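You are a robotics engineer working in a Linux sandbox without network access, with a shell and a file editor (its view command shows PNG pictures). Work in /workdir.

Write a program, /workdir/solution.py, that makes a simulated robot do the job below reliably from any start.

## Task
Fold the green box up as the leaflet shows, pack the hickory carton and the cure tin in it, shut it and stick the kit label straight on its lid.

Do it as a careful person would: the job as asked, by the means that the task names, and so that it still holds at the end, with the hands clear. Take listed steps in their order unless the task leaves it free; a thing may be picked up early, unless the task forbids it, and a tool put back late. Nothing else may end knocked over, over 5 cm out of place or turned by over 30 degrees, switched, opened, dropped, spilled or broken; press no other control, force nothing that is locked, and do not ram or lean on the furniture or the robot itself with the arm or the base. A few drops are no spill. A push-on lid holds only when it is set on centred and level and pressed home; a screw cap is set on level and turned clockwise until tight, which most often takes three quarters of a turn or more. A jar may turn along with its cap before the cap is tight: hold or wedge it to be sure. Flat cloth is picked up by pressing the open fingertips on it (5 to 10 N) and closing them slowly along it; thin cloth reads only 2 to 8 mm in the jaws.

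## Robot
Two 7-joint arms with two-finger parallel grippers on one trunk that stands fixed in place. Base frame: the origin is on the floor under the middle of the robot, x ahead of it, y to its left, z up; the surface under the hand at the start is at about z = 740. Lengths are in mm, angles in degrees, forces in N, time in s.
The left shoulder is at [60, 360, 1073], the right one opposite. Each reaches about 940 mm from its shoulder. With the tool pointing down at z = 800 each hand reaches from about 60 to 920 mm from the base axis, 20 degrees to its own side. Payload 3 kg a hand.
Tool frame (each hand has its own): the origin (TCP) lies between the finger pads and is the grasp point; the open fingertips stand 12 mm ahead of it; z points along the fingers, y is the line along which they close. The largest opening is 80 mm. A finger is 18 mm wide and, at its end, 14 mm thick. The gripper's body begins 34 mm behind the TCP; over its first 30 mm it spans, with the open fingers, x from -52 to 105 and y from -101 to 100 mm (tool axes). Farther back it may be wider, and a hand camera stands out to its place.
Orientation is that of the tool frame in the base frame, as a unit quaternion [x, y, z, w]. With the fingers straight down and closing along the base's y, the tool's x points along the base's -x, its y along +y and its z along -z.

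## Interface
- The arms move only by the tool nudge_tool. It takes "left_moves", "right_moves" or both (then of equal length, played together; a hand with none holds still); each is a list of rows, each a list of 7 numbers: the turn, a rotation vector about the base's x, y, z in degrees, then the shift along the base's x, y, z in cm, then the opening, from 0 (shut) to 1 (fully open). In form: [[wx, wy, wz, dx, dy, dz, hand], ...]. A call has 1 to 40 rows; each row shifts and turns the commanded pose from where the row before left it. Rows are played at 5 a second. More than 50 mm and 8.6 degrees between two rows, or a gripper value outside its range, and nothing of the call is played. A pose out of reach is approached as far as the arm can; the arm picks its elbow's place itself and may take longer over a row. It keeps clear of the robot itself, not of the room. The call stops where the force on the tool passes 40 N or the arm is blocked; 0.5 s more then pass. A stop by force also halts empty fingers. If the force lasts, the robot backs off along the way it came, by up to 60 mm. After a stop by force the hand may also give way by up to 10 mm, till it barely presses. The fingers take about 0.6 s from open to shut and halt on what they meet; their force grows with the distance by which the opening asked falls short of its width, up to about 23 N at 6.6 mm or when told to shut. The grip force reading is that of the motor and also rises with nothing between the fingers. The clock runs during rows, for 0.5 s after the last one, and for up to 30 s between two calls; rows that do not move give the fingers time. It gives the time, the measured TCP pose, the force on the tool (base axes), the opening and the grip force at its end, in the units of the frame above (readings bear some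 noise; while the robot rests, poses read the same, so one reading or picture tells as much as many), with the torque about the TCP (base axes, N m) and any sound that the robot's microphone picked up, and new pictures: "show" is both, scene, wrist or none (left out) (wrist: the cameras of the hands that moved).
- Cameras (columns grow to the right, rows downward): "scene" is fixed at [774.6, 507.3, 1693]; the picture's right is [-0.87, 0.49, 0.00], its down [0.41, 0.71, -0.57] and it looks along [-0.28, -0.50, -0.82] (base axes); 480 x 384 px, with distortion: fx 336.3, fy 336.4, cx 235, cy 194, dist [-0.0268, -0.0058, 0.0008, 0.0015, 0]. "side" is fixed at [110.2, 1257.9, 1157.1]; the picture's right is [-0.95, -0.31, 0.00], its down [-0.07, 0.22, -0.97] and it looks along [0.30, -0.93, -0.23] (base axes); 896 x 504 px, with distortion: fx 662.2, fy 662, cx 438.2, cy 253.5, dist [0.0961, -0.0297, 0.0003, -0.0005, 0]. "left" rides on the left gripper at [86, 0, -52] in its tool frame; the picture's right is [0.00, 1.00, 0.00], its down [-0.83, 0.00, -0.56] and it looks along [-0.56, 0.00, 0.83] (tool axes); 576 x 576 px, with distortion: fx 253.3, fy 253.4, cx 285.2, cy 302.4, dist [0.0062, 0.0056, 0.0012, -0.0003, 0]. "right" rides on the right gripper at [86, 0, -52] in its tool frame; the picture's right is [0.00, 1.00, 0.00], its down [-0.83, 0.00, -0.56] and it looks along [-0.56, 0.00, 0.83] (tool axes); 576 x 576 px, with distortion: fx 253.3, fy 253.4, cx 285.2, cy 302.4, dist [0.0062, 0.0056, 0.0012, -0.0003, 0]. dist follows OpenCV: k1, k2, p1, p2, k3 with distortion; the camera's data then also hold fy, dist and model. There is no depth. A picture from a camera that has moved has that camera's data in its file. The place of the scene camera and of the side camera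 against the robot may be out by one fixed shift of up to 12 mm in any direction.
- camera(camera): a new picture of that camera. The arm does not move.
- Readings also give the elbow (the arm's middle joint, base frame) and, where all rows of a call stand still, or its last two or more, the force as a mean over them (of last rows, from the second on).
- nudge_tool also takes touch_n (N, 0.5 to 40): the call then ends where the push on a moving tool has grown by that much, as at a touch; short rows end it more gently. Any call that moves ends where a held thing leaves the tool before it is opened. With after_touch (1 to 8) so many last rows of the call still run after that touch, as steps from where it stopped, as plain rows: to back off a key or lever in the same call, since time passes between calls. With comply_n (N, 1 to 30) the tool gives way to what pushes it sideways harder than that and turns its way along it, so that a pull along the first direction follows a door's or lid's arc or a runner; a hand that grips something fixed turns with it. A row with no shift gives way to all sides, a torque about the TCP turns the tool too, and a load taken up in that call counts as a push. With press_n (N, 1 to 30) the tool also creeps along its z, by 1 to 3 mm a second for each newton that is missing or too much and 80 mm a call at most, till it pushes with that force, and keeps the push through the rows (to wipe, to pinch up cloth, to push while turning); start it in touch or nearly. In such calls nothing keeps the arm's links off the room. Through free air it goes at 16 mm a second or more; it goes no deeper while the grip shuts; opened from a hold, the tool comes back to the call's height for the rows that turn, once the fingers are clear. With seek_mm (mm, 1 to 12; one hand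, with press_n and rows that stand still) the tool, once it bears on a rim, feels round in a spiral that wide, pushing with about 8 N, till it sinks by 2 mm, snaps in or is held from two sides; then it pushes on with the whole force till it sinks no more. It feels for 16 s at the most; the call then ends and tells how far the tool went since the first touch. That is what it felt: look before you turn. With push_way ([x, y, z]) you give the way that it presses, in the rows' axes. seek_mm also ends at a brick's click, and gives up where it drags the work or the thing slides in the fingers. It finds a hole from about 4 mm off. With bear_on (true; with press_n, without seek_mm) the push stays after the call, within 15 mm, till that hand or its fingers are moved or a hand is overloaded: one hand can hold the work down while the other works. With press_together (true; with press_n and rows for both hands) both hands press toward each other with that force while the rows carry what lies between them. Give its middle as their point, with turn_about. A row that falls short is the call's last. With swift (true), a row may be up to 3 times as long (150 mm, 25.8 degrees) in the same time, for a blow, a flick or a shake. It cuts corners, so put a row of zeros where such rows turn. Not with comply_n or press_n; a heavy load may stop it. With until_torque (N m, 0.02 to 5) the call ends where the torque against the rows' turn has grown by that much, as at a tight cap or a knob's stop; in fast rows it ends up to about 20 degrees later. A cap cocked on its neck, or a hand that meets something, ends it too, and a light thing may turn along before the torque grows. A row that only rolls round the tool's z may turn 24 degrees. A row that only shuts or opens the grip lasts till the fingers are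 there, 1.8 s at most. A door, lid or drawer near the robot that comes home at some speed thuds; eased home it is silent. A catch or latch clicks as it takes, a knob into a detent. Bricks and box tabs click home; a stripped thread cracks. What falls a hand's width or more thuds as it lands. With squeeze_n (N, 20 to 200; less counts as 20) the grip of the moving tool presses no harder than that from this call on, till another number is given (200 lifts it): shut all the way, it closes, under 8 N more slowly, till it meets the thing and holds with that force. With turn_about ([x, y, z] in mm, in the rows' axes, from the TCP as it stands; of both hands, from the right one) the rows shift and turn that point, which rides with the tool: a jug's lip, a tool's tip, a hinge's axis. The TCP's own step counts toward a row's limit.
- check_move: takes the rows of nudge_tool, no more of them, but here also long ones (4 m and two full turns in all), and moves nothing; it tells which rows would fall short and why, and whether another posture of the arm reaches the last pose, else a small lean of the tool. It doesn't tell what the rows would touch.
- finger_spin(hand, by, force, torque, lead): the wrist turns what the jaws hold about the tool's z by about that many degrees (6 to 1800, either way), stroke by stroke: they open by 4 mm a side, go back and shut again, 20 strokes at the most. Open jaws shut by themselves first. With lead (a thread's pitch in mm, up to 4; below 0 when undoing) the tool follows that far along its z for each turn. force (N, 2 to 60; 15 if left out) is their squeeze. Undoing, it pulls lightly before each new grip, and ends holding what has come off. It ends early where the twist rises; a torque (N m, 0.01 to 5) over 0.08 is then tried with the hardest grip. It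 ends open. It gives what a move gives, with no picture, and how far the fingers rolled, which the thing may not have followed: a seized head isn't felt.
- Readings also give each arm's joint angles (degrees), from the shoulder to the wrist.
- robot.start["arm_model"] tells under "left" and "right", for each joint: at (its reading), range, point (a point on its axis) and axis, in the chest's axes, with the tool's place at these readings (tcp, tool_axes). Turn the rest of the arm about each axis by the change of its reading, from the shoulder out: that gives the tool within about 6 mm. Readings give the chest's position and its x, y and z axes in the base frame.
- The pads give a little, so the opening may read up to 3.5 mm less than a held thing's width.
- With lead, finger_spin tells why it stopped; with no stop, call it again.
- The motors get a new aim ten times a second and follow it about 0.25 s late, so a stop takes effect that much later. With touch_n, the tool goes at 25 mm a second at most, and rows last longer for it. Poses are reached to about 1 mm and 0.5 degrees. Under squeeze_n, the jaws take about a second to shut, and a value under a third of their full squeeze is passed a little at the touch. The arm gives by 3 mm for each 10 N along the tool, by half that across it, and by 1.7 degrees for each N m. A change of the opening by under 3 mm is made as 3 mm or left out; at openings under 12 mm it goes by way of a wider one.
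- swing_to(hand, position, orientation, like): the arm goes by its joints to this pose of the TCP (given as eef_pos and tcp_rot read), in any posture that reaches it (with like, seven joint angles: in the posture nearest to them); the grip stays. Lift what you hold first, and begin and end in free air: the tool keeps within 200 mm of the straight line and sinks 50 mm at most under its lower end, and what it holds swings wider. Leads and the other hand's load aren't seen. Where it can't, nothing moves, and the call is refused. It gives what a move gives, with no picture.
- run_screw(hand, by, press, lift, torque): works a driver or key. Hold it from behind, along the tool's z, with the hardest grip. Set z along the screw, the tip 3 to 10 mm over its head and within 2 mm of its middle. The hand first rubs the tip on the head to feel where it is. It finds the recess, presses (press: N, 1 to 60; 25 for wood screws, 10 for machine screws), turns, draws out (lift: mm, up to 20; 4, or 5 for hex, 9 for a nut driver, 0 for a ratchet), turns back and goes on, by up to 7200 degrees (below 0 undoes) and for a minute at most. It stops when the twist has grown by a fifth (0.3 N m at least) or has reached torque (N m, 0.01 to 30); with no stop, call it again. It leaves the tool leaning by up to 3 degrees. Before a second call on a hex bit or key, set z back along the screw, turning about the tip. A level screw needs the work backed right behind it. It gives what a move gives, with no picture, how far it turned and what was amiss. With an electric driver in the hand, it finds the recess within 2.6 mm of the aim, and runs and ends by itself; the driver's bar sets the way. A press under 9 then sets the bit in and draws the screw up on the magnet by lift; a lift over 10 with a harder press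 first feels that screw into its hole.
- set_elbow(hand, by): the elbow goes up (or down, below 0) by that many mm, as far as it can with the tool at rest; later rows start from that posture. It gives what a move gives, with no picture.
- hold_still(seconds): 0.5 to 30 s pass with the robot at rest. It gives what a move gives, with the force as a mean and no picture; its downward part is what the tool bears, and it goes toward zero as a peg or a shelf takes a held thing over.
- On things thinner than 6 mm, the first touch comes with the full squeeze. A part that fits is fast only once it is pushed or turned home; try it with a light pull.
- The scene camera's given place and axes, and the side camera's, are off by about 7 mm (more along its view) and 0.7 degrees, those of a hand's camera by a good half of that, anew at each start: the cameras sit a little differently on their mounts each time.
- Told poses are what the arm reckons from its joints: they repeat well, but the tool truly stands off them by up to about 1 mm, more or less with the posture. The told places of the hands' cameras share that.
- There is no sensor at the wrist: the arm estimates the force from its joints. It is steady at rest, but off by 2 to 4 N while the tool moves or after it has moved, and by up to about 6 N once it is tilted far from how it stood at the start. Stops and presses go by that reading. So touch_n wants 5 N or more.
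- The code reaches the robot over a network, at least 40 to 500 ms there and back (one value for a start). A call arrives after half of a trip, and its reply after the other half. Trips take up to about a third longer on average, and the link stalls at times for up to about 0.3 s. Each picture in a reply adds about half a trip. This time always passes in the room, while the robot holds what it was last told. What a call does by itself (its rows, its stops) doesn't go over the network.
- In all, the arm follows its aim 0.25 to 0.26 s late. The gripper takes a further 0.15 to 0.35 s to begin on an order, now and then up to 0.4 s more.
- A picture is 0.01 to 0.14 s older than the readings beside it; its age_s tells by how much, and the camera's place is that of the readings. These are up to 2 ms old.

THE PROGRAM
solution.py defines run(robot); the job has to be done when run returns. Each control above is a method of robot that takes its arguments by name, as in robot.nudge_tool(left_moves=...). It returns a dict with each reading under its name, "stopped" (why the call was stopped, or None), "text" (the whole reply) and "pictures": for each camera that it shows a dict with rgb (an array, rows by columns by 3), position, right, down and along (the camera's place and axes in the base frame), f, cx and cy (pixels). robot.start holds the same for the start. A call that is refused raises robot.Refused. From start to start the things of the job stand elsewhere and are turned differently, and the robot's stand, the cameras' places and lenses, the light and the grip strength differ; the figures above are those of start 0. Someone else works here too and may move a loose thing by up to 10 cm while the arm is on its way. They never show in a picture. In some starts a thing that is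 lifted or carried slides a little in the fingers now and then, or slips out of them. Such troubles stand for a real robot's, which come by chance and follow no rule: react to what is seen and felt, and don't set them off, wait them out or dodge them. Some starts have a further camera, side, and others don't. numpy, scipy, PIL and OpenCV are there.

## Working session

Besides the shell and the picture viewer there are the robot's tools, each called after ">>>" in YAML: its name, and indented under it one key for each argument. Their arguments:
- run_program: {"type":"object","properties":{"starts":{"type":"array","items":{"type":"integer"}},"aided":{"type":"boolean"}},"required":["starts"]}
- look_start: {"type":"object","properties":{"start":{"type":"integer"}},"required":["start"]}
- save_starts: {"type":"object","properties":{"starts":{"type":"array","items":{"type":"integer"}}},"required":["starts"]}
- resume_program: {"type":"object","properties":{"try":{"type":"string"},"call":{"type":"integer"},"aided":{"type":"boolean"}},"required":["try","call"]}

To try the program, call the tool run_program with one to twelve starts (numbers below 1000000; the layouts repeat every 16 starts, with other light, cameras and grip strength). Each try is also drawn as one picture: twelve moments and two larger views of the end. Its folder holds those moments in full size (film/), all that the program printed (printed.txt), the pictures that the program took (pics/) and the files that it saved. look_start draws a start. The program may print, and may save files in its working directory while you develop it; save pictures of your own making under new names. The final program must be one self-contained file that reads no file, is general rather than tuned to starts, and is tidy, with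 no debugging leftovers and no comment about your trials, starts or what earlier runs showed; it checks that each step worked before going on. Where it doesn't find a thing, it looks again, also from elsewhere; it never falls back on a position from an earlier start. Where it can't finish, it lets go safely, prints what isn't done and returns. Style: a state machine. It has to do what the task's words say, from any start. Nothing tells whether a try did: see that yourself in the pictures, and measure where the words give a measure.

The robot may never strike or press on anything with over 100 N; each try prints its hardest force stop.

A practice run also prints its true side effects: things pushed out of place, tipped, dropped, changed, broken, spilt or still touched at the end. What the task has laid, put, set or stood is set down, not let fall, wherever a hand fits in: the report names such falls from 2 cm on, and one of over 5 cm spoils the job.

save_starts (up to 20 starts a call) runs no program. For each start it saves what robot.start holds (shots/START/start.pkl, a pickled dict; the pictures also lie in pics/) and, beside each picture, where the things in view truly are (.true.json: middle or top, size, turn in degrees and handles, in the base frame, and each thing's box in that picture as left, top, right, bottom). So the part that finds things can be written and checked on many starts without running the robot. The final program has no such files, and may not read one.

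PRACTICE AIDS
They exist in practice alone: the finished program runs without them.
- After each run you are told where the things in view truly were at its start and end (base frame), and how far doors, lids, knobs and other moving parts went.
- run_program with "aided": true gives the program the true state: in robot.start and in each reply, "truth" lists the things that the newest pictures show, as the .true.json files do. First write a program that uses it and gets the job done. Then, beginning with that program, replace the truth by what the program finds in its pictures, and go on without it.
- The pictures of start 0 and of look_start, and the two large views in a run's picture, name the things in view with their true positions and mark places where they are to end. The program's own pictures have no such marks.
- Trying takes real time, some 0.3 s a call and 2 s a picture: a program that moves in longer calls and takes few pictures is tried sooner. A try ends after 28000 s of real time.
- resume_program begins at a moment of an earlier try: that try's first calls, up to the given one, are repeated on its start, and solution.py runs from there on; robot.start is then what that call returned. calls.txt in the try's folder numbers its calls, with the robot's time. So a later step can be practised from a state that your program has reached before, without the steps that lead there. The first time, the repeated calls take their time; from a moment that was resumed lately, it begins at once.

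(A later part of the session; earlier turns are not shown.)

```bash
cd /workdir; cat src/d_plan.py; cat dev/dbg.py
```

```text
# ---------------------------------------------------------------- where things go

WORK_YAW = -90.0                       # the front wall faces the robot
WORK_Y = {LEFT: 120.0, RIGHT: 205.0}   # where the box stands while a hand works beside that side
SHUT_PLACE = {LEFT: (20.0, -70.0), RIGHT: (50.0, WORK_YAW)}  # y and yaw, by the hand that brings the label
MIDDLE = vec(0, 60, 0)                 # of the flat blank
CAGES = (("front", "back"), ("front", "tuck"), ("front", "wing"), ("wing", "wing"))


def in_reach(side, points, nearest=310):
    """Whether the hand gets to these points with its fingers down."""
    distance = np.linalg.norm(points[..., :2] - SHOULDER[side], axis=-1)
    return (distance > nearest) & (distance < 785)


def hand_footprint(heading):
    """Points round the hand's body and camera, seen from above, from the middle of the fingertips."""
    points = [(x, y, 0) for x in (-31, 31) for y in (-100, -50, 0, 50, 100)] + [(-52, 0, 0), (70, 0, 0), (106, 0, 0)]
    return upright(heading).apply(points)


def finger_extent(turn, normal):
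    """How far the shut fingers stand out from their middle along a level direction."""
    return 9 * np.abs(normal @ turn.apply(X)) + 14 * np.abs(normal @ turn.apply(Y))


def slide_paths(start, goal):
    """Ways for the flat blank, as poses: over to where it can turn freely, round, and on to its goal."""
    turn = wrap(goal[2] - start[2])
    first, last = placed(start, MIDDLE) + Z * start[2], placed(goal, MIDDLE) + Z * (start[2] + turn)
    paths = []
    for nearer in (0, 25, 50, 75, 100):
        pivot = last - X * nearer
        keys = [first, pivot - Z * turn, pivot, last] if abs(turn) > 45 or nearer else [first, last]
        path = np.vstack([first] + [np.linspace(old, new, int(np.linalg.norm((new - old) / (20, 20, 5))) + 2)[1:]
                                    for old, new in zip(keys, keys[1:])])
        paths.append(path - rot(Z, path[:, 2:]).apply(MIDDLE))
    return paths


def notch(kind, side):
    """An inner corner of the blank's outline: a point and an outward normal for each of its edges."""
    edges = {"front": (((167, -80, 0), X), ((180, -66, 0), -Y)),
             "back": (((167, 80, 0), X), ((180, 66, 0), Y)),
             "wing": (((142, 126.6, 0), vec(0.073, 0.997, 0)), ((130, 153, 0), vec(0.843, -0.539, 0))),
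             "tuck": (((95, 280, 0), X), ((97, 254.7, 0), vec(0.332, 0.943, 0)))}[kind]
    return [(vec(*point) * (side, 1, 1), normal * (side, 1, 1)) for point, normal in edges]


def in_notch(edges, poses, turn, play):
    """Where the shut fingers stand in a notch of the blank at these poses, play away from both edges."""
    yaws = rot(Z, poses[:, 2:])
    normals = np.stack([yaws.apply(normal) for _, normal in edges], axis=1)
    points = np.stack([yaws.apply(point) + poses * (1, 1, 0) for point, _ in edges], axis=1)
    levels = np.sum(normals * points, axis=2) + finger_extent(turn, normals) + play
    return np.linalg.solve(normals[..., :2], levels[..., None])[..., 0] @ np.eye(2, 3)


def run_lengths(flags):
    """For each entry, how many in a row are set from there on."""
    stops = np.where(np.r_[flags, False], len(flags), np.arange(len(flags) + 1))
    return np.minimum.accumulate(stops[::-1])[:0:-1] - np.arange(len(flags))


def cages_along(path, room):
    """Cover a path with cages: a finger of each hand in two opposite notches of the blank.

    Gives, for each stretch, {side: (notch, turn)} and its poses. The last may end short of the goal.
    """
    options = []
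    for (near, far), flip, order in product(CAGES, SIDES, (1, -1)):
        notches = dict(zip(SIDES, (notch(near, flip), notch(far, -flip))[::order]))
        turns, lengths, tips = {}, {}, {}
        for side in SIDES:
            turns[side], runs = [], []
            for heading in (180, 150, 210, 120, 240, 180 + 90 * side):
                tips[side] = in_notch(notches[side], path, upright(heading), 6)
                clearance = room.clearance(tips[side][:, None] + hand_footprint(heading)).min(axis=1)
                turns[side].append(upright(heading))
                runs.append(run_lengths(in_reach(side, tips[side]) & (clearance > 5)))
            lengths[side] = np.array(runs)
        across = unit(tips[LEFT] - tips[RIGHT])[:, 1]
        length = np.min([run_lengths(across > cos(58))] + [lengths[side].max(axis=0) for side in SIDES], axis=0)
        options.append((length + 0.3 * np.maximum(across, 0) + 0.5 * (far != "wing"), notches, turns, lengths))
    stretches, first = [], 0
    while first < len(path) - 1:
        merit, notches, turns, lengths = max(options, key=lambda option: option[0][first])
        count = int(merit[first])
        if count < 2:
            break
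        cage = {side: (notches[side], turns[side][np.argmax(lengths[side][:, first] >= count)]) for side in SIDES}
        stretches.append((cage, path[first:first + count]))
        first += count - 1
    return stretches


def next_cage(paths, room):
    """The first stretch of the best of these paths; None if the hands cannot get at the blank."""
    def cost(plan):
        rank, stretches = plan
        return np.linalg.norm((stretches[-1][1][-1] - paths[rank][-1]) / (8, 8, 1)) + len(stretches) + 0.3 * rank

    plans = [(rank, stretches) for rank, path in enumerate(paths) if (stretches := cages_along(path, room))]
    return min(plans, key=cost)[1][0] if plans else None


def work_area(paths, work_x):
    """The cells that the blank, the box and the hands beside them will pass over."""
    hulls = [hull for pose in np.vstack(paths[::2]) for hull in Box.flat(pose).hulls()]
    hulls.append(block((work_x - 75, work_x + 135), (0, WORK_Y[LEFT] + 345), [0]))
    hulls.append(block((work_x - 140, work_x + 300), (0, WORK_Y[RIGHT] + 150), [0]))
    return ndimage.distance_transform_edt(~Plan.cover(hulls)) * Plan.CELL < 30


def footprint(lie, margin=0):
    return placed(lie.pose, slab(lie.size[0] + 2 * margin, lie.size[1] + 2 * margin, 0, 0))


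def parking_place(lie, banned, room, edge):
    """The nearest pose at which an item is out of the way and the left hand has room; or None."""
    grid = np.stack(np.meshgrid(Plan.xs, Plan.ys, [0.0], indexing="ij"), axis=-1)[:, :, 0]
    usable = in_reach(LEFT, grid, 370) & in_reach(LEFT, grid + 20 * X) & (grid[..., 0] > edge + 75) & (grid[..., 0] < edge + 480) & (grid[..., 1] > 0)
    best = np.inf, None
    for heading in (90, 135, 180, 225):
        covered = correlate(banned.astype(np.float32), Plan.stencil([slab(*lie.size[:2], 0, 0)], heading, 80))
        spots = grid[usable & (covered < 0.5)]
        clearance = room.clearance(spots[:, None] + hand_footprint(heading)).min(axis=1)
        costs = np.linalg.norm(spots[:, :2] - lie.pose[:2], axis=1) + 10 * np.maximum(60 - clearance, 0)
        costs[clearance < 10] = np.inf
        if len(costs) and costs.min() < best[0]:
            best = costs.min(), vec(*spots[np.argmin(costs), :2], heading)
    return best[1]


# ================================================================ DEBUG LAYER
import os as _os, pickle as _pk, sys as _sys, time as _time, base64 as _b64, zlib as _zl, traceback as _tb
np.set_printoptions(precision=1, suppress=True, linewidth=250, formatter={'float': lambda x: '%.0f' % x})
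_log = open('log.txt', 'w')
def print(*a):
    _log.write(' '.join(str(x) for x in a)+'\n'); _log.flush()
_NAMES = {'front': 'front wall', 'back': 'back wall', 'lid': 'lid', 'tuck': 'tuck flap', 'outer': 'outer wall', 'rim': 'wall top', 'inner': 'inner wall', 'front ear': 'front ear', 'back ear': 'back ear', 'wing': 'lid wing'}
_SH = {'front': 'F', 'back': 'B', 'lid': 'lid', 'tuck': 'tk', 'outer': 'O', 'rim': 'T', 'inner': 'I', 'front ear': 'fe', 'back ear': 'be', 'wing': 'w'}
def _tn(c): return 'green box '+(_NAMES[c] if isinstance(c, str) else HAND[c[1]]+' '+_NAMES[c[0]])
def _sh(c): return _SH[c] if isinstance(c, str) else HAND[c[1]][0].upper()+_SH[c[0]]
class _D: n = 0; job = None; truth = {}; fresh = {}; looks = 0; reading = None
def _where():
    f = _sys._getframe(2); out = []
    while f and f.f_code.co_name != 'run':
        if f.f_code.co_name not in ('both', 'one', 'sided', 'press', 'ease_in', 'call', '<lambda>', '<dictcomp>') and not f.f_code.co_name.startswith('_'): out.append('%s:%d' % (f.f_code.co_name, f.f_lineno))
        f = f.f_back
    return out[0] if out else ''
class _Spy:
    def __init__(s, robot): s.r = robot; s.start = robot.start; s.Refused = robot.Refused
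    def __getattr__(s, name):
        def call(**kw):
            _D.n += 1; r = getattr(s.r, name)(**kw)
            if name != 'nudge_tool':
                print('  #%d %s %s' % (_D.n, name, r['text'][:150].replace('\n', ' / ') if name == 'check_move' else (np.array(kw['like']), np.array(r[kw['hand']+'_joint angles'])) if name == 'swing_to' else '')); return r
            _D.fresh = {t['name']: t for t in r.get('truth') or []}; _D.truth.update(_D.fresh); a = _D.job.arms; old = a.reading; a.reading = _D.reading = r
            t = '  #%d %s t=%.0f' % (_D.n, _where(), r['time_s'])
            for side in SIDES:
                if HAND[side]+'_moves' in kw: t += ' | %s%s F%s g%.1f' % (HAND[side][0], np.array2string(a.at(side).tip, formatter={'float': lambda x: '%.1f' % x}), a.force(side), a.gap(side))
            a.reading = old
            if r['stopped']: t += ' TOUCH' if 'as much as was asked' in r['stopped'] else ' STOP: '+str(r['stopped'])[:200]
            extra = [l for l in r['text'].split('\n') if not l.startswith(('left_', 'right_', 'time_s', 'chest', 'left joints', 'right joints', 'stops so far')) and l.strip() and l != r['stopped']]
            if 'out of reach' in r['text'] or 'blocked' in r['text'] or any(r[h+'_joint angles'][5] < 18 or r[h+'_joint angles'][3] > 160 or abs(r[h+'_joint angles'][2]) > 75 for h in ('left', 'right') if h+'_moves' in kw): t += ' J%s%s' % (np.array(r['left_joint angles']), np.array(r['right_joint angles']))
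            if extra: t += ' || '+' / '.join(extra)[:250]
            b = _D.fresh.get('green box')
            if b:
                t += ' ## '+' '.join('%s=%.0f' % (_sh(c), _D.fresh[_tn(c)]['now']) for c in SLOT if _tn(c) in _D.fresh and 1.5 < abs(_D.fresh[_tn(c)]['now']) and not (abs(_D.fresh[_tn(c)]['now']-90) < 1.5 and c[0] in ('outer', 'rim', 'inner', 'front ear', 'back ear')))
                t += ' box%s y%.0f' % (local(a.frame, vec(*b['centre']))[:2], wrap(b['yaw']-a.frame[2])) + (' tilt%d' % b['tilt'] if b['tilt'] else '')
            l = _D.fresh.get('kit label')
            if l and _where().startswith(('peel', 'lay', 'press_on', 'face_l')): t += ' label%s y%.1f t%d' % (np.array2string(local(a.frame, vec(*l['centre']))-Z*740, formatter={'float': lambda x: '%.1f' % x}), wrap(l['yaw']-a.frame[2]), l['tilt'])
            print(t); return r
        return call
def _pack_reading(r):
    r = {k: v for k, v in r.items() if k != 'arm_model'}
    r['pictures'] = {k: dict(p, rgb=cv2.imencode('.png', np.asarray(p['rgb']))[1]) for k, p in r['pictures'].items()}
    return r
_follow = follow_box
def follow_box(box, views, worked=(), **kw):
    prior = box.state.copy(); seen = box.last_seen.copy(); t0 = _time.process_time(); q = _follow(box, views, worked, **kw); T = _D.fresh; _D.looks += 1
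    _pk.dump(dict(reading=_pack_reading(_D.reading), prior=prior, last_seen=seen, worked=list(worked), mounts=_D.job.mounts, result=box.state.copy(), firm=box.firm, truth=dict(_D.truth), kw=kw), open('look%03d.pkl' % _D.n, 'wb'))
    t = 'LOOK #%d q=%.2f %s cpu%.1f' % (_D.n, q, box.pose, _time.process_time()-t0)
    if 'green box' in T: t += ' err[%.1f %.1f %.1f]' % (*(box.pose[:2]-T['green box']['centre'][:2]), wrap(box.pose[2]-T['green box']['yaw']))
    for c in SLOT:
        tr = T.get(_tn(c), {}).get('now')
        if (abs(box[c]) > 3 or abs(tr or 0) > 3) and not (abs(box[c]-90) < 4 and abs((tr or 90)-90) < 4 and not isinstance(c, str)): t += ' %s=%.0f' % (_sh(c), box[c])+('(%.0f)' % tr if tr is not None and abs(tr-box[c]) > 3 else '')
    print(t)
    if CHEAT and 'green box' in T:
        for c in SLOT:
            if _tn(c) in T and abs(T[_tn(c)]['now']-box[c]) > 6: box[c] = T[_tn(c)]['now']
        if np.linalg.norm(box.pose[:2]-T['green box']['centre'][:2]) > 4: box.state[:3] = (*T['green box']['centre'][:2], T['green box']['yaw'])
        return 1
    return q
_find_item = find_item
def find_item(item, views, *a, **k):
    lie = _find_item(item, views, *a, **k); T = _D.truth.get(item.name)
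    if len(a) > 1 or not lie: _pk.dump(dict(reading=_pack_reading(_D.reading), mounts=_D.job.mounts, args=a, item=item.name), open('item%03d.pkl' % _D.n, 'wb'))
    print('ITEM', item.name, lie and (lie.pose, lie.size[2]), T and lie and 'err[%.1f %.1f %.1f]' % (*(lie.pose[:2]-T['centre'][:2]), wrap(lie.pose[2]-T['yaw'], 180))); return lie
def _save_job(job, name):
    d = {k: v for k, v in job.__dict__.items() if k not in ('arms', 'views', 'visits', 'taken_from')}
    d['box'] = job.box and job.box.state; d['firm'] = job.box and job.box.firm; d['label'] = job.label and job.label.state; d['room'] = job.room and np.clip(job.room.distance, -60, 120).round().astype(np.int8)
    d['lies'] = {i.name: l and tuple(l) for i, l in job.lies.items()}; d['packed'] = [i.name for i in job.packed]; d['asked'] = job.arms.asked_gap; d['state'] = name; d['n'] = _D.n
    open('state%03d.bin' % _D.n, 'wb').write(_b64.b64encode(_zl.compress(_pk.dumps(d))))
def _load_job(job, blob):
    d = _pk.loads(_zl.decompress(_b64.b64decode(blob))); N = {i.name: i for i in ITEMS}
    job.arms.asked_gap = d.pop('asked'); name = d.pop('state'); _D.n = d.pop('n'); job.__dict__.update(d); job.fresh = False
    job.box = Box(d['box']); job.box.firm = job.__dict__.pop('firm', set()); job.label = Label(d['label'][:3], d['label'][3]); job.room = Room.__new__(Room); job.room.distance = d['room'].astype(float)
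    job.lies = {N[k]: Lie(*l) for k, l in d['lies'].items()}; job.packed = {N[k] for k in d['packed']}
    return getattr(job, FIRST or name)
class _End(BaseException): pass
def _wrap_state(name):
    f = getattr(Job, name)
    def g(self):
        if name == STOP_AT: raise _End
        _save_job(self, name); print('STATE %s #%d t=%.0f' % (name, _D.n, self.arms.reading['time_s']))
        try: return f(self)
        except Trouble as e:
            print('TROUBLE', name, e); _D.troubles = getattr(_D, 'troubles', 0)+1
            if _D.troubles > MAX_TROUBLE: raise _End
            raise
    g.__name__ = name; g.__doc__ = f.__doc__; setattr(Job, name, g)
for _n, _f in list(vars(Job).items()):
    if callable(_f) and (_f.__doc__ or 'A')[0].islower() and not _n.startswith('_'): _wrap_state(_n)
def run(robot):
    job = _D.job = Job(_Spy(robot))
    try: job.run(_load_job(job, BLOB) if BLOB else None)
    except _End: print('END')
    except Exception: print(_tb.format_exc())
    T = _D.truth
    if 'green box' in T and 'kit label' in T:
        p = vec(*T['green box']['centre'][:2], T['green box']['yaw']); print('RESULT', *['%s%s y%.0f t%d;' % (n, local(p, vec(*T[n]['centre']))-Z*740, wrap(T[n]['yaw']-p[2], 180 if n != 'kit label' else 360), T[n]['tilt']) for n in ('kit label', 'cure tin', 'hickory carton') if n in T], *['%s=%.0f' % (_sh(c), T[_tn(c)]['now']) for c in SLOT if _tn(c) in T and abs(T[_tn(c)]['now']-90) > 4])
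    print('FINISHED #%d t=%.0f' % (_D.n, job.arms.reading['time_s']))
_held = Job.held_label
def _h(self, side):
    p = _held(self, side); print('HELD', np.array2string(p, formatter={'float': lambda x: '%.1f' % x}))
    _pk.dump(dict(reading=_pack_reading(_D.reading), mounts=self.mounts, frame=self.arms.frame, side=side), open('held%03d.pkl' % _D.n, 'wb')); return p
Job.held_label = _h
```

```bash
cd /workdir; cat src/e_folds.py
```

```text
# ---------------------------------------------------------------- moves on the box, in its own frame

FRONT_CREASE = vec(0, -HALF_V, CARD / 2)
BACK_CREASE = vec(0, HALF_V, CARD / 2)
LID_CREASE = BACK_CREASE + Z * WALL_HEIGHT
ROLL_V = -28.0  # where a side wall is rolled, clear of the upright lid
FLOOR_HOLD = (-40, 32), rot(X, -40) * FORWARD, 26  # spot, turn and force of the hand that pins the floor


def lean(angle, toward=0):
    """Tips the top of the tool toward a heading."""
    return rot(rot(Z, toward).apply(Y), angle)


def ray(angle):
    """The direction at an angle over the table, from +v toward -v."""
    return vec(0, cos(angle), sin(angle))


def hold_down(arms, side, spot, turn, force):
    """Pin the card to the table with the open fingertips."""
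    arms.one(side, [way((*spot, 14), turn, 80)], step=45)
    if not arms.one(side, [way((*spot, -5), turn, 80)], step=2, touch_n=5):
        raise Trouble("no card under the fingers")
    arms.press(side, force, rows=5, bear_on=True)


def pinch(arms, side, thickest=8):
    arms.one(side, [jaws(0)] * 2)
    if not 0.8 < arms.gap(side) < thickest:
        raise Trouble(f"the {HAND[side]} hand has {arms.gap(side):.1f} mm in its jaws")


def unpinch(arms, side, *shifts):
    """Open the jaws, draw the hand back and then shift it, with u counted toward its own side."""
    clear = drawn_back(arms.at(side), 45)
    arms.one(side, [jaws(45)] * 3 + [clear] + [moved(clear, side * u, v, z) for u, v, z in shifts])


def leave_front_wall(arms, side):
    unpinch(arms, side, (0, -35, 15), (150, -35, 45))


def leave_tuck(arms, side):
    unpinch(arms, side, (200, 0, 40))


def pinch_front_wall(arms, side, angle, u=60, tilt=10):
    """Take the front wall from above and stand it upright. Gives the grip."""
    grip = way((u, -HALF_V, 42), lean(tilt) * OUTWARD, 56)
    wall = -HALF_V - 42 * cos(angle) / 2
    arms.sided(side, [way((200, -100, 240), grip.turn, 56), way((u + 15, -100, 140), grip.turn),
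                      way((u, wall - 2, 82), grip.turn)], step=35)
    arms.ease_in(side, [mirrored(side, way((u, wall, 42), grip.turn))])
    arms.sided(side, [grip])
    pinch(arms, side)
    return mirrored(side, grip._replace(gap=0))


def carry_box(arms, side, grip, pose):
    """Slide the pinched box to a pose, which becomes the frame."""
    arms.one(side, [moved(grip, 0, 0, 4)], step=4)
    arms.frame = pose
    arms.one(side, [moved(grip, 0, 0, 4)], step=15, angle=4)
    arms.one(side, [grip], step=2)


def prise_front_wall(arms, angle):
    """Push a corner of the fingers against the edge of the low wall and lift the wall by friction.

    Gives the v of the wall's crease, for the blank slides a little.
    """
    turn, toe, u, crease = cornered(rot(Z, 20) * FORWARD, Y), vec(-9, -14, 0), 12, -HALF_V

    def on_edge(wall, radius):
        spot = vec(u, crease, table - 5 * (angle > 0)) + radius * ray(180 - wall)
        return way((*spot[:2], max(spot[2], table)), turn, spot=toe)

    def toe_now():
        return arms.at(RIGHT).tip + turn.apply(toe)

    arms.one(RIGHT, [way((u, -45, 70), turn, 0), way((u, -45, 9), turn)], step=45)
    arms.one(RIGHT, [way((u, -45, 4.2), turn)], step=4)
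    arms.press(RIGHT, 6)
    table = toe_now()[2] - CARD - 0.4
    arms.one(RIGHT, [way((u, v, 12 + 90 * sin(angle)), turn, spot=toe) for v in (-35, -140)])
    hold_down(arms, LEFT, *FLOOR_HOLD)
    for _ in range(3):
        radius = WALL_HEIGHT - 5
        arms.one(RIGHT, [on_edge(angle, radius + 14), STILL], step=5)
        idle = arms.force(RIGHT)[1]
        for _ in range(6):
            arms.one(RIGHT, [on_edge(angle, radius), STILL], step=4, loaded=True)
            push = idle - arms.force(RIGHT)[1]
            if push > 7:
                break
            radius -= max(1.5, 0.7 * (8 - push))
        shift = toe_now()[1] + WALL_HEIGHT * cos(angle) - crease
        crease, radius = crease + shift, radius + shift
        arms.one(RIGHT, [on_edge(wall, radius) for wall in (1, 2, 3, 4, 5.5, 7, *range(9, 46, 3)) if wall > angle],
                 step=4, loaded=True)
        if idle - arms.force(RIGHT)[1] > 3.5:
            arms.one(RIGHT, [on_edge(wall, radius) for wall in range(49, 66, 4)] + [on_edge(55, 85)], step=6, loaded=True)
            return crease
        arms.one(RIGHT, [way((u, crease - 80, z), turn, spot=toe) for z in (45, 12)], step=15)
    raise Trouble("the front wall does not come up")


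def fold_front_wall(arms, angle):
    """The left hand pins the floor; the right one bends the front wall far past upright."""
    def behind(wall, off=0):
        edge = vec(55, crease, CARD / 2) + (WALL_HEIGHT + off) * ray(180 - wall) + CARD / 2 * ray(270 - wall)
        turn = rot(X, np.interp(wall, (70, 130), (20, 28))) * FORWARD
        return way(edge - 10.5 * ray(180 - max(wall, 70)), turn, 0, (-9, 0, 0))

    holder, crease = FLOOR_HOLD[1], -HALF_V
    arms.both({LEFT: [way((-130, 60, 240), FORWARD, 80), way((-70, 65, 110), holder)],
               RIGHT: [way((150, -60, 240), FORWARD, 0), way((30, -90, 110), rot(Z, 20) * FORWARD)]}, step=45)
    if angle < 16:
        crease = prise_front_wall(arms, angle * (angle > 5))
    else:
        hold_down(arms, LEFT, *FLOOR_HOLD)
    arms.one(RIGHT, [behind(45, 35), behind(13, 25)], step=15)
    arms.one(RIGHT, [behind(17)] + [behind(wall) for wall in range(23, 133, 6)], step=7, loaded=True)
    for wall in (145, 151, 156, 160, 163, 166, 169, 172, 175):
        arms.one(RIGHT, [behind(wall), STILL], step=10, loaded=True)
        if np.linalg.norm(arms.force(RIGHT)) > 19:
            break
    arms.one(RIGHT, [behind(wall) for wall in range(130, 69, -12)] + [behind(70, 65)], step=15)
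    arms.one(LEFT, [way((-60, 50, 110), holder), way((-150, 40, 200), FORWARD)], step=40)


def crease_back_wall(arms, grip):
    """The left hand pins the lid; the right one lifts the floor by the front wall, about the back crease."""
    def lifted(angle):
        return swung(swung(grip, FRONT_CREASE, X, min(0.75 * angle, 44)), BACK_CREASE, X, -angle)

    holder = lean(17, 180) * upright(180)
    arms.one(LEFT, [way((-70, 215, 110), holder, 80)], step=40)
    hold_down(arms, LEFT, (-70, 215), holder, 21)
    arms.one(RIGHT, [lifted(angle) for angle in np.linspace(0, 77, 19)[1:]], step=14, loaded=True)
    arms.one(RIGHT, [lifted(angle) for angle in range(72, 39, -6)], step=20, loaded=True)
    arms.one(LEFT, [way((-75, 215, 40), holder), way((-220, 210, 170), holder)], step=40)
    arms.one(RIGHT, [lifted(angle) for angle in range(36, -1, -6)], step=20, loaded=True)
    leave_front_wall(arms, RIGHT)


def fold_back_wall(arms, slope):
    """The right hand pins a side flap; the left one draws the lid over by its far edge."""
    def behind(angle):
        turn = rot(X, np.interp(angle, (45, 80), (10, 0))) * FORWARD
        overlap = np.interp(angle, (35, 90), (34, 24))
        spot = vec(-20, HALF_V, 0) + 252 * ray(angle) - overlap * (Z if angle < 90 else ray(angle))
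        return way(spot, turn, 0, (9, 0, 0))

    holder = lean(12) * OUTWARD
    start = moved(behind(slope), 0, 25, 0)
    arms.both({LEFT: [way((-150, 120, 330), FORWARD, 0), moved(start, 0, -10, 75)],
               RIGHT: [way((222, 0, 130), holder, 80)]}, step=45)
    hold_down(arms, RIGHT, (222, 0), holder, 20)
    arms.one(LEFT, [start, behind(slope)], step=20)
    arms.one(LEFT, [behind(angle) for angle in np.linspace(slope, 156, 24)[1:]], step=28, loaded=True)
    arms.one(LEFT, [behind(angle) for angle in range(145, 49, -8)] + [moved(behind(49), 0, 0, 110)], step=36)
    arms.one(RIGHT, [way((230, 0, 120), holder)], step=40)


def fold_back_ear(arms, side, wall):
    """One finger goes behind the ear and takes it in, past its place."""
    def behind(ear, off=0):
        tilt = wall if off else np.interp(ear, (0, 90, 150), (min(wall + 14, 90), wall, 39))
        spot = BACK_CREASE + WALL_U * X + rot(X, tilt).apply(42 * Y + rot(Y, -ear).apply((50, 0, -10 - off)))
        leaning = lean(np.interp(ear, (50, 110), (35, 24)), np.interp(ear, (30, 95), (0, -30)))
        return way(spot, leaning * upright(np.interp(ear, (5, 95), (0, -90))), 70, (0, -42, 0))

    start = behind(0, 14)
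    arms.sided(side, [moved(start, 45, 0, 130), moved(start, 45, 0, 20), start], step=35)
    arms.sided(side, [behind(ear) for ear in range(10, 161, 10)], step=15, angle=8.5, loaded=True)
    arms.sided(side, [behind(ear) for ear in range(135, 78, -14)] + [moved(behind(80), 25, -15, 60)], step=20)


def fold_front_ear(arms, side):
    def before(ear, off=0):
        normal = rot(Z, ear).apply(-Y)
        spot = vec(WALL_U, -HALF_V, 42) + rot(Z, ear).apply(46 * X)
        return way(spot + normal * (CARD / 2 + finger_extent(FORWARD, normal) + off), lean(12) * FORWARD, 0)

    start = before(-40, 8)
    arms.sided(side, [moved(start, 20, 0, 75), moved(start, 0, 0, 45), start], step=35)
    arms.sided(side, [before(ear) for ear in range(-30, 161, 10)], step=15, loaded=True)
    arms.sided(side, [before(ear) for ear in range(144, 79, -16)] + [moved(before(80), 30, 0, 80)], step=25)


def raise_side_flap(arms, side, grip, wall_is_loose):
    """The other hand tips the box by the front wall, so that a finger gets under the flap and creases it."""
    def under(u, v, z, tilt=40):
        return way((u, v, z), lean(tilt) * FORWARD, 80, (0, -40, 0))

    def swing(angle):
        return under(HALF_U + 118 * cos(angle), np.interp(angle, (20, 70), (-35, -5)), CARD / 2 + 118 * sin(angle),
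                     np.interp(angle, (20, 90), (40, 15)))

    arms.sided(side, [under(275, -35, 130), under(275, -35, 14)], step=35)
    tipped = swung(swung(grip, FRONT_CREASE, X, 24 * wall_is_loose), HALF_V * Y, X, -24)
    arms.one(-side, [tipped], step=15)
    arms.sided(side, [under(226, -35, 14)], step=15)
    arms.one(-side, [grip], step=10)
    arms.press(-side, 10, bear_on=True)
    arms.sided(side, [swing(angle) for angle in range(14, 95, 8)], step=20, loaded=True)
    arms.sided(side, [swing(angle) for angle in range(85, 39, -9)] + [moved(swing(40), 30, 0, 70)], step=25)


def astride_wall(u, z, tilt, gap):
    """The jaws astride a side wall, the outer finger's inner face at u."""
    return way((u, ROLL_V, z), lean(tilt) * FORWARD, gap, (0, -gap / 2, 0))


def behind_flap(u, z):
    """The back of the inner finger at (u, z)."""
    return way((u, ROLL_V, z), lean(14) * FORWARD, 42, (0, 35, 0))


def over_wall(angle):
    """Behind the inner wall where it stands at an angle over the side wall's top."""
    radius = np.interp(angle, (20, 80), (42, 48))
    return behind_flap(104 - radius * cos(angle), 68 + radius * sin(angle))


def curl_side_flap(arms, side, slope):
    """Push the sloping flap up with the back of a finger, and begin to roll its end over the ears."""
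    def up(angle):
        radius = np.interp(angle, (30, 70), (123, 114))
        return behind_flap(HALF_U + radius * cos(angle), CARD / 2 + radius * sin(angle))

    start = up(min(slope, 38) - 8)
    arms.sided(side, [behind_flap(255, 170), behind_flap(255, start.tip[2] + 8), moved(start, 14, 0, 0)], step=35)
    arms.sided(side, [up(angle) for angle in np.linspace(min(slope, 38) - 8, 90, 10)], step=16, loaded=True)
    arms.sided(side, [over_wall(angle) for angle in (80, 70, 60, 50, 40)], step=10, loaded=True)


def gather_side_flap(arms, side):
    """Draw a flap that is curled already, but has sprung open, back over the ears."""
    arms.sided(side, [behind_flap(245, 170), behind_flap(125, 130), behind_flap(125, 90)], step=35)
    arms.sided(side, [behind_flap(118, 68), behind_flap(90, 66), behind_flap(66, 66)], step=8, loaded=True)


def seat_side_wall(arms, side):
    """Close the jaws on the curled flap and press it down. Gives True where its tabs are home."""
    def play(*keys):
        arms.sided(side, [w for key in keys for w in (astride_wall(*key), STILL)], step=6, loaded=True, giving=True)

    arms.sided(side, [over_wall(20), over_wall(12), astride_wall(112, 45, 10, 42), astride_wall(112, 34, 0, 42)],
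               step=7, loaded=True)
    clicks = arms.clicks
    for outer in (110, 111.5, 108.5, 110):
        # Leaning inward, the inner finger lifts the wall, so that its tabs ride over the floor.
        play((113, 30, -8, 32), (113, 30, -10, 24), (113, 30, -10, 19), (112, 30, -8, 14))
        play((outer + 1, 30, -4, 10), (outer, 28, 0, 10))
        if arms.gap(side) < 11:
            arms.press(side, 22, rows=8, giving=True)
            play((outer + 2, arms.at(side).tip[2] + 5, 0, 14))
            arms.press(side, 16, rows=6, giving=True)
            if arms.clicks > clicks or 19 < arms.at(side).tip[2] < 22.4:
                return True
    return False


def leave_side_wall(arms, side):
    arms.one(side, [moved(arms.at(side), 0, 0, 10)] + [jaws(28)] * 2, giving=True)
    arms.sided(side, [astride_wall(119, 100, 0, 28), way((220, -40, 170), FORWARD)])


def on_tuck(back, slope, tuck, gap, u=0):
    """Astride the tuck flap, for given angles of the back wall, the lid over the table and the tuck."""
    spot = BACK_CREASE + u * X + WALL_HEIGHT * ray(back) + LID_LENGTH * ray(slope) + 34 * ray(slope + tuck)
    return way(spot, rot(X, max(slope + tuck, 72) - 90) * OUTWARD, gap)


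def hold_by_tuck(arms, side, box, back, slope, u=0):
    """Pinch the tuck, bring the back wall and the lid to the given angles and lean on them."""
    now, goal = vec(box["back"], box.lid_slope, box["tuck"]), vec(back, slope, 0)
    start = on_tuck(*now, 64, u)
    above = drawn_back(start, 50)
    arms.sided(side, [way((220, 40, 310), OUTWARD, 64), way((u + 40, above.tip[1] - 20, 290), above.turn), above, start],
               step=35)
    pinch(arms, side)
    steps = int(np.abs(goal - now).max() / 5) + 2
    arms.sided(side, [on_tuck(*angles, 0, u) for angles in np.linspace(now, goal, steps)[1:]], step=15)
    arms.press(side, 7, bear_on=True)


def fold_wing(arms, side, slope):
    """Hook the wing, take it round to the lid's inner face and squeeze it flat there."""
    tilt = rot(X, slope - 90)

    def hooked(wing):
        radius, finger = (46, 49) if wing < 90 else (np.interp(wing, (90, 120), (32, 44)), 35)
        spot = LID_CREASE + LID_U * X + tilt.apply(rot(Z, -wing).apply((radius, CARD / 2, 76)))
        return way(spot, tilt * lean(np.interp(wing, (60, 120), (55, 74))) * OUTWARD, 70, (0, finger, 0))

    def astride(u, gap):
        return way(LID_CREASE + LID_U * X + tilt.apply((u, -2, 76)), hooked(128).turn, gap)

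    start, clear = hooked(-14), way((260, 40, 280), OUTWARD)
    arms.sided(side, [clear, moved(start, 70, 0, 50), moved(start, 40, 0, 0), start], step=35, angle=8.5)
    arms.sided(side, [hooked(wing) for wing in (0, 15, 30, 45, 60, 75, 89, 100, 114, 128)], step=12, loaded=True)
    for gap in (40, 22, 11):
        arms.sided(side, [astride(-27, gap), STILL, STILL], step=12, loaded=True)
    arms.sided(side, [astride(-27, 60), STILL, STILL, astride(20, 60), astride(80, 60)], step=12)
    arms.sided(side, [clear], step=35, angle=8.5)


def fold_tuck(arms, side, u):
    """With the tuck in the jaws, lay the lid back under it until the crease is bent past square."""
    arms.sided(side, [on_tuck(90, 88 - 66 * t, 106 * t, 0, u) for t in np.linspace(0, 1, 21)[1:]], step=20, loaded=True)
    arms.sided(side, [on_tuck(90, 22 + 43 * t, 106 - 56 * min(1, 1.3 * t), 0, u) for t in np.linspace(0, 1, 9)[1:]],
               step=20, loaded=True)


def shut_lid(arms, slope, tuck):
    """The left hand bends the tuck under and steers it in behind the front wall; the right one backs the box."""
    def driving(lid, flap, tilt, gap=None):
        corner, turn = LID_CREASE + LID_LENGTH * ray(lid), rot(X, tilt) * OUTWARD
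        outer = corner + CARD / 2 * ray(lid + flap - 90)
        if gap is None:
            normal = ray(lid - 90)
            gap = (corner + CARD / 2 * normal - outer - 35 * ray(lid + flap)) @ normal / (ray(tilt) @ normal)
        extra = 14 if lid + flap < 179 + tilt else 0
        return way(outer + (35 + extra) * ray(lid + flap), turn, gap, (0, gap / 2 + extra, 0))

    def drive(old, new, steps):
        keys = np.linspace(old, new, steps + 1)[1:]
        keys[:, 0] = np.maximum(keys[:, 0], slope)
        arms.sided(LEFT, [driving(*key) for key in keys], step=8, loaded=True, giving=True)

    def on_lid(lid, gap, tilt):
        spot = LID_CREASE + 86 * ray(lid) + CARD / 2 * ray(lid - 90)
        return way(spot, rot(X, tilt) * OUTWARD, gap, (0, -gap / 2, 0))

    backstop = rot(Y, 22) * rot(X, -32) * upright(90)
    start = driving(slope, tuck - 15, 0, 70)
    arms.one(RIGHT, [way((330, 60, 200), upright(45), 80)], step=35)
    arms.sided(LEFT, [way((200, 20, 320), OUTWARD, 70), moved(start, 0, 0, 45), start], step=35)
    drive((slope, tuck - 15, 0, 70), (slope, tuck, 0, 70), 2)
    drive((slope, tuck, 0, 70), (88, tuck + 10, 0, 70), 5)
    drive((88, tuck + 10, 0, 70), (100, 78, 0, 70), 5)
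    drive((100, 80, 0, 70), (122, 88, 12, 70), 5)
    arms.one(RIGHT, [way(spot, backstop) for spot in ((190, 105, 130), (100, 105, 70), (40, 100, 41), (40, 75, 41))])
    drive((122, 88, 12, 70), (130, 95, 15, 56), 4)
    drive((130, 95, 15), (140, 115, 20), 5)
    drive((140, 115, 20), (149, 115, 25), 3)
    drive((149, 115, 25), (157, 115, 28), 3)
    drive((157, 115, 28), (164, 110, 28), 3)
    arms.sided(LEFT, [on_lid(*key) for key in np.linspace((165, 52, 28), (167, 70, 24), 5)], step=8, loaded=True)
    arms.sided(LEFT, [on_lid(171, 70, 20), on_lid(175, 70, 16), on_lid(179, 70, 12)], step=6, loaded=True)
    arms.one(RIGHT, [way((40, 100, 45), backstop), way((190, 105, 130), backstop), way((260, 60, 220), upright(45))])
    arms.press(LEFT, 12, rows=8)
    arms.sided(LEFT, [way((0, -75, 120), OUTWARD), way((60, -75, 200), OUTWARD)], step=20)


# ---------------------------------------------------------------- moves with the other things

ITEM_GRIP = lean(-8) * OUTWARD
LABEL_SPOT = vec(19, 0, WALL_HEIGHT + CARD)  # where the leaflet shows it, in the box frame
LABEL_SLOPE = rot(X, -58)                    # of the label as it hangs from the tilted jaws
PRESSER = rot(X, -29) * upright(90)


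def label_hand(label):
    """The hand that gets at the label's free end, and its turn: leaning to its own side if that is far."""
    distance = {side: np.linalg.norm(placed(label.pose, -26 * Y)[:2] - SHOULDER[side]) for side in SIDES}
    side = RIGHT if distance[RIGHT] > 355 else LEFT
    return side, lean(np.clip((distance[side] - 750) / 2.5, 0, 30)) * OUTWARD


def peel_label(arms, side, turn):
    """In the label's frame: bend its free end up with one finger, pinch it and peel it off its backing."""
    def astride(v, z, gap=80):
        return way((0, v, z), rot(X, 13) * turn, gap, (0, gap / 2, 0))

    arms.sided(side, [astride(-68, 130), astride(-68, 90)])
    arms.ease_in(side, [mirrored(side, astride(v, 63)) for v in (-68, -56)])
    arms.sided(side, [astride(*spot) for spot in ((-53, 65), (-49, 69), (-44, 74), (-39, 79), (-33, 84), (-28, 87))], step=3)
    arms.sided(side, [astride(-28, 87, gap) for gap in (72, 64, 56, 48, 40, 32, 24, 16, 8, 0, 0)])
    arms.sided(side, [astride(-24, 104, 0)], step=4)
    arms.sided(side, [astride(-12, 140, 0)], step=6)
    arms.sided(side, [astride(0, 180, 0), way((-30, 0, 205), turn)], step=10)


def press_on_lid(arms, side, v, turn, gap, stay=False):
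    """Press the label on the lid with the fingertips."""
    u = LABEL_SPOT[0]
    arms.one(side, [way((u, v, 85), turn, gap), STILL, way((u, v, 73), turn)], step=25)
    if not arms.one(side, [way((u, v, 56), turn)], step=3, touch_n=6):
        raise Trouble("no lid under the fingers")
    arms.press(side, 10, bear_on=stay)
    if not stay:
        arms.one(side, [way((u, v, 85), turn)], step=15)


def offer_label(arms, side, turn):
    """Bring the label over the lid, sloping down toward its back edge."""
    level, u = upright(90 - 90 * side), LABEL_SPOT[0]
    arms.one(side, [way((u, 0, 260), level)], step=20)
    arms.unwind(side)
    arms.sided(side, [way((side * u, 0, 200), rot(X, 45) * OUTWARD), way((side * u, 0, 170), rot(X, 45) * turn)], step=20)


def lay_label(arms, side, held):
    """Set the label's far edge on the lid, have the other hand press it there and slide out from under it.

    held is the label's pose in its own plane, from the fingertips.
    """
    level, turn = upright(90 - 90 * side), rot(ray(45), -held[2]) * arms.at(side).turn
    aside, along, _ = local(held, vec(0, 0, 0))
    edge, free_length = LABEL_SPOT + vec(aside, LABEL_LENGTH / 2, 0), LABEL_LENGTH / 2 - along

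    def lowered(angle, short=0):
        return way(edge + (free_length - short) * ray(180 - angle), turn, 0)

    arms.one(-side, [way((LABEL_SPOT[0], 90, 125), PRESSER)])
    arms.one(side, [moved(lowered(52, -2), 0, 0, 20), lowered(52, -2)], step=6)
    arms.one(side, [lowered(45), lowered(38), lowered(30, 0.5), lowered(22, 1), lowered(17, 2), lowered(12, 3)], step=4)
    press_on_lid(arms, -side, 42, PRESSER, 0, stay=True)
    arms.one(side, [jaws(20)] * 3)
    arms.one(side, [way((edge[0], -75, 88), turn)], step=3)
    arms.one(side, [way((edge[0], -82, 105), rot(X, 35) * level), way((side * 160, -62, 115), level),
                    way((side * 280, 0, 240), level)])
    arms.one(-side, [moved(arms.at(-side), 0, 0, 20)])


def smooth_label(arms, side):
    arms.one(side, [way((LABEL_SPOT[0], 45, 130), upright(90))])
    for v, gap in ((45, 40), (22, 20), (0, 40), (-22, 20), (-45, 40)):
        press_on_lid(arms, side, v, upright(90), gap)
```

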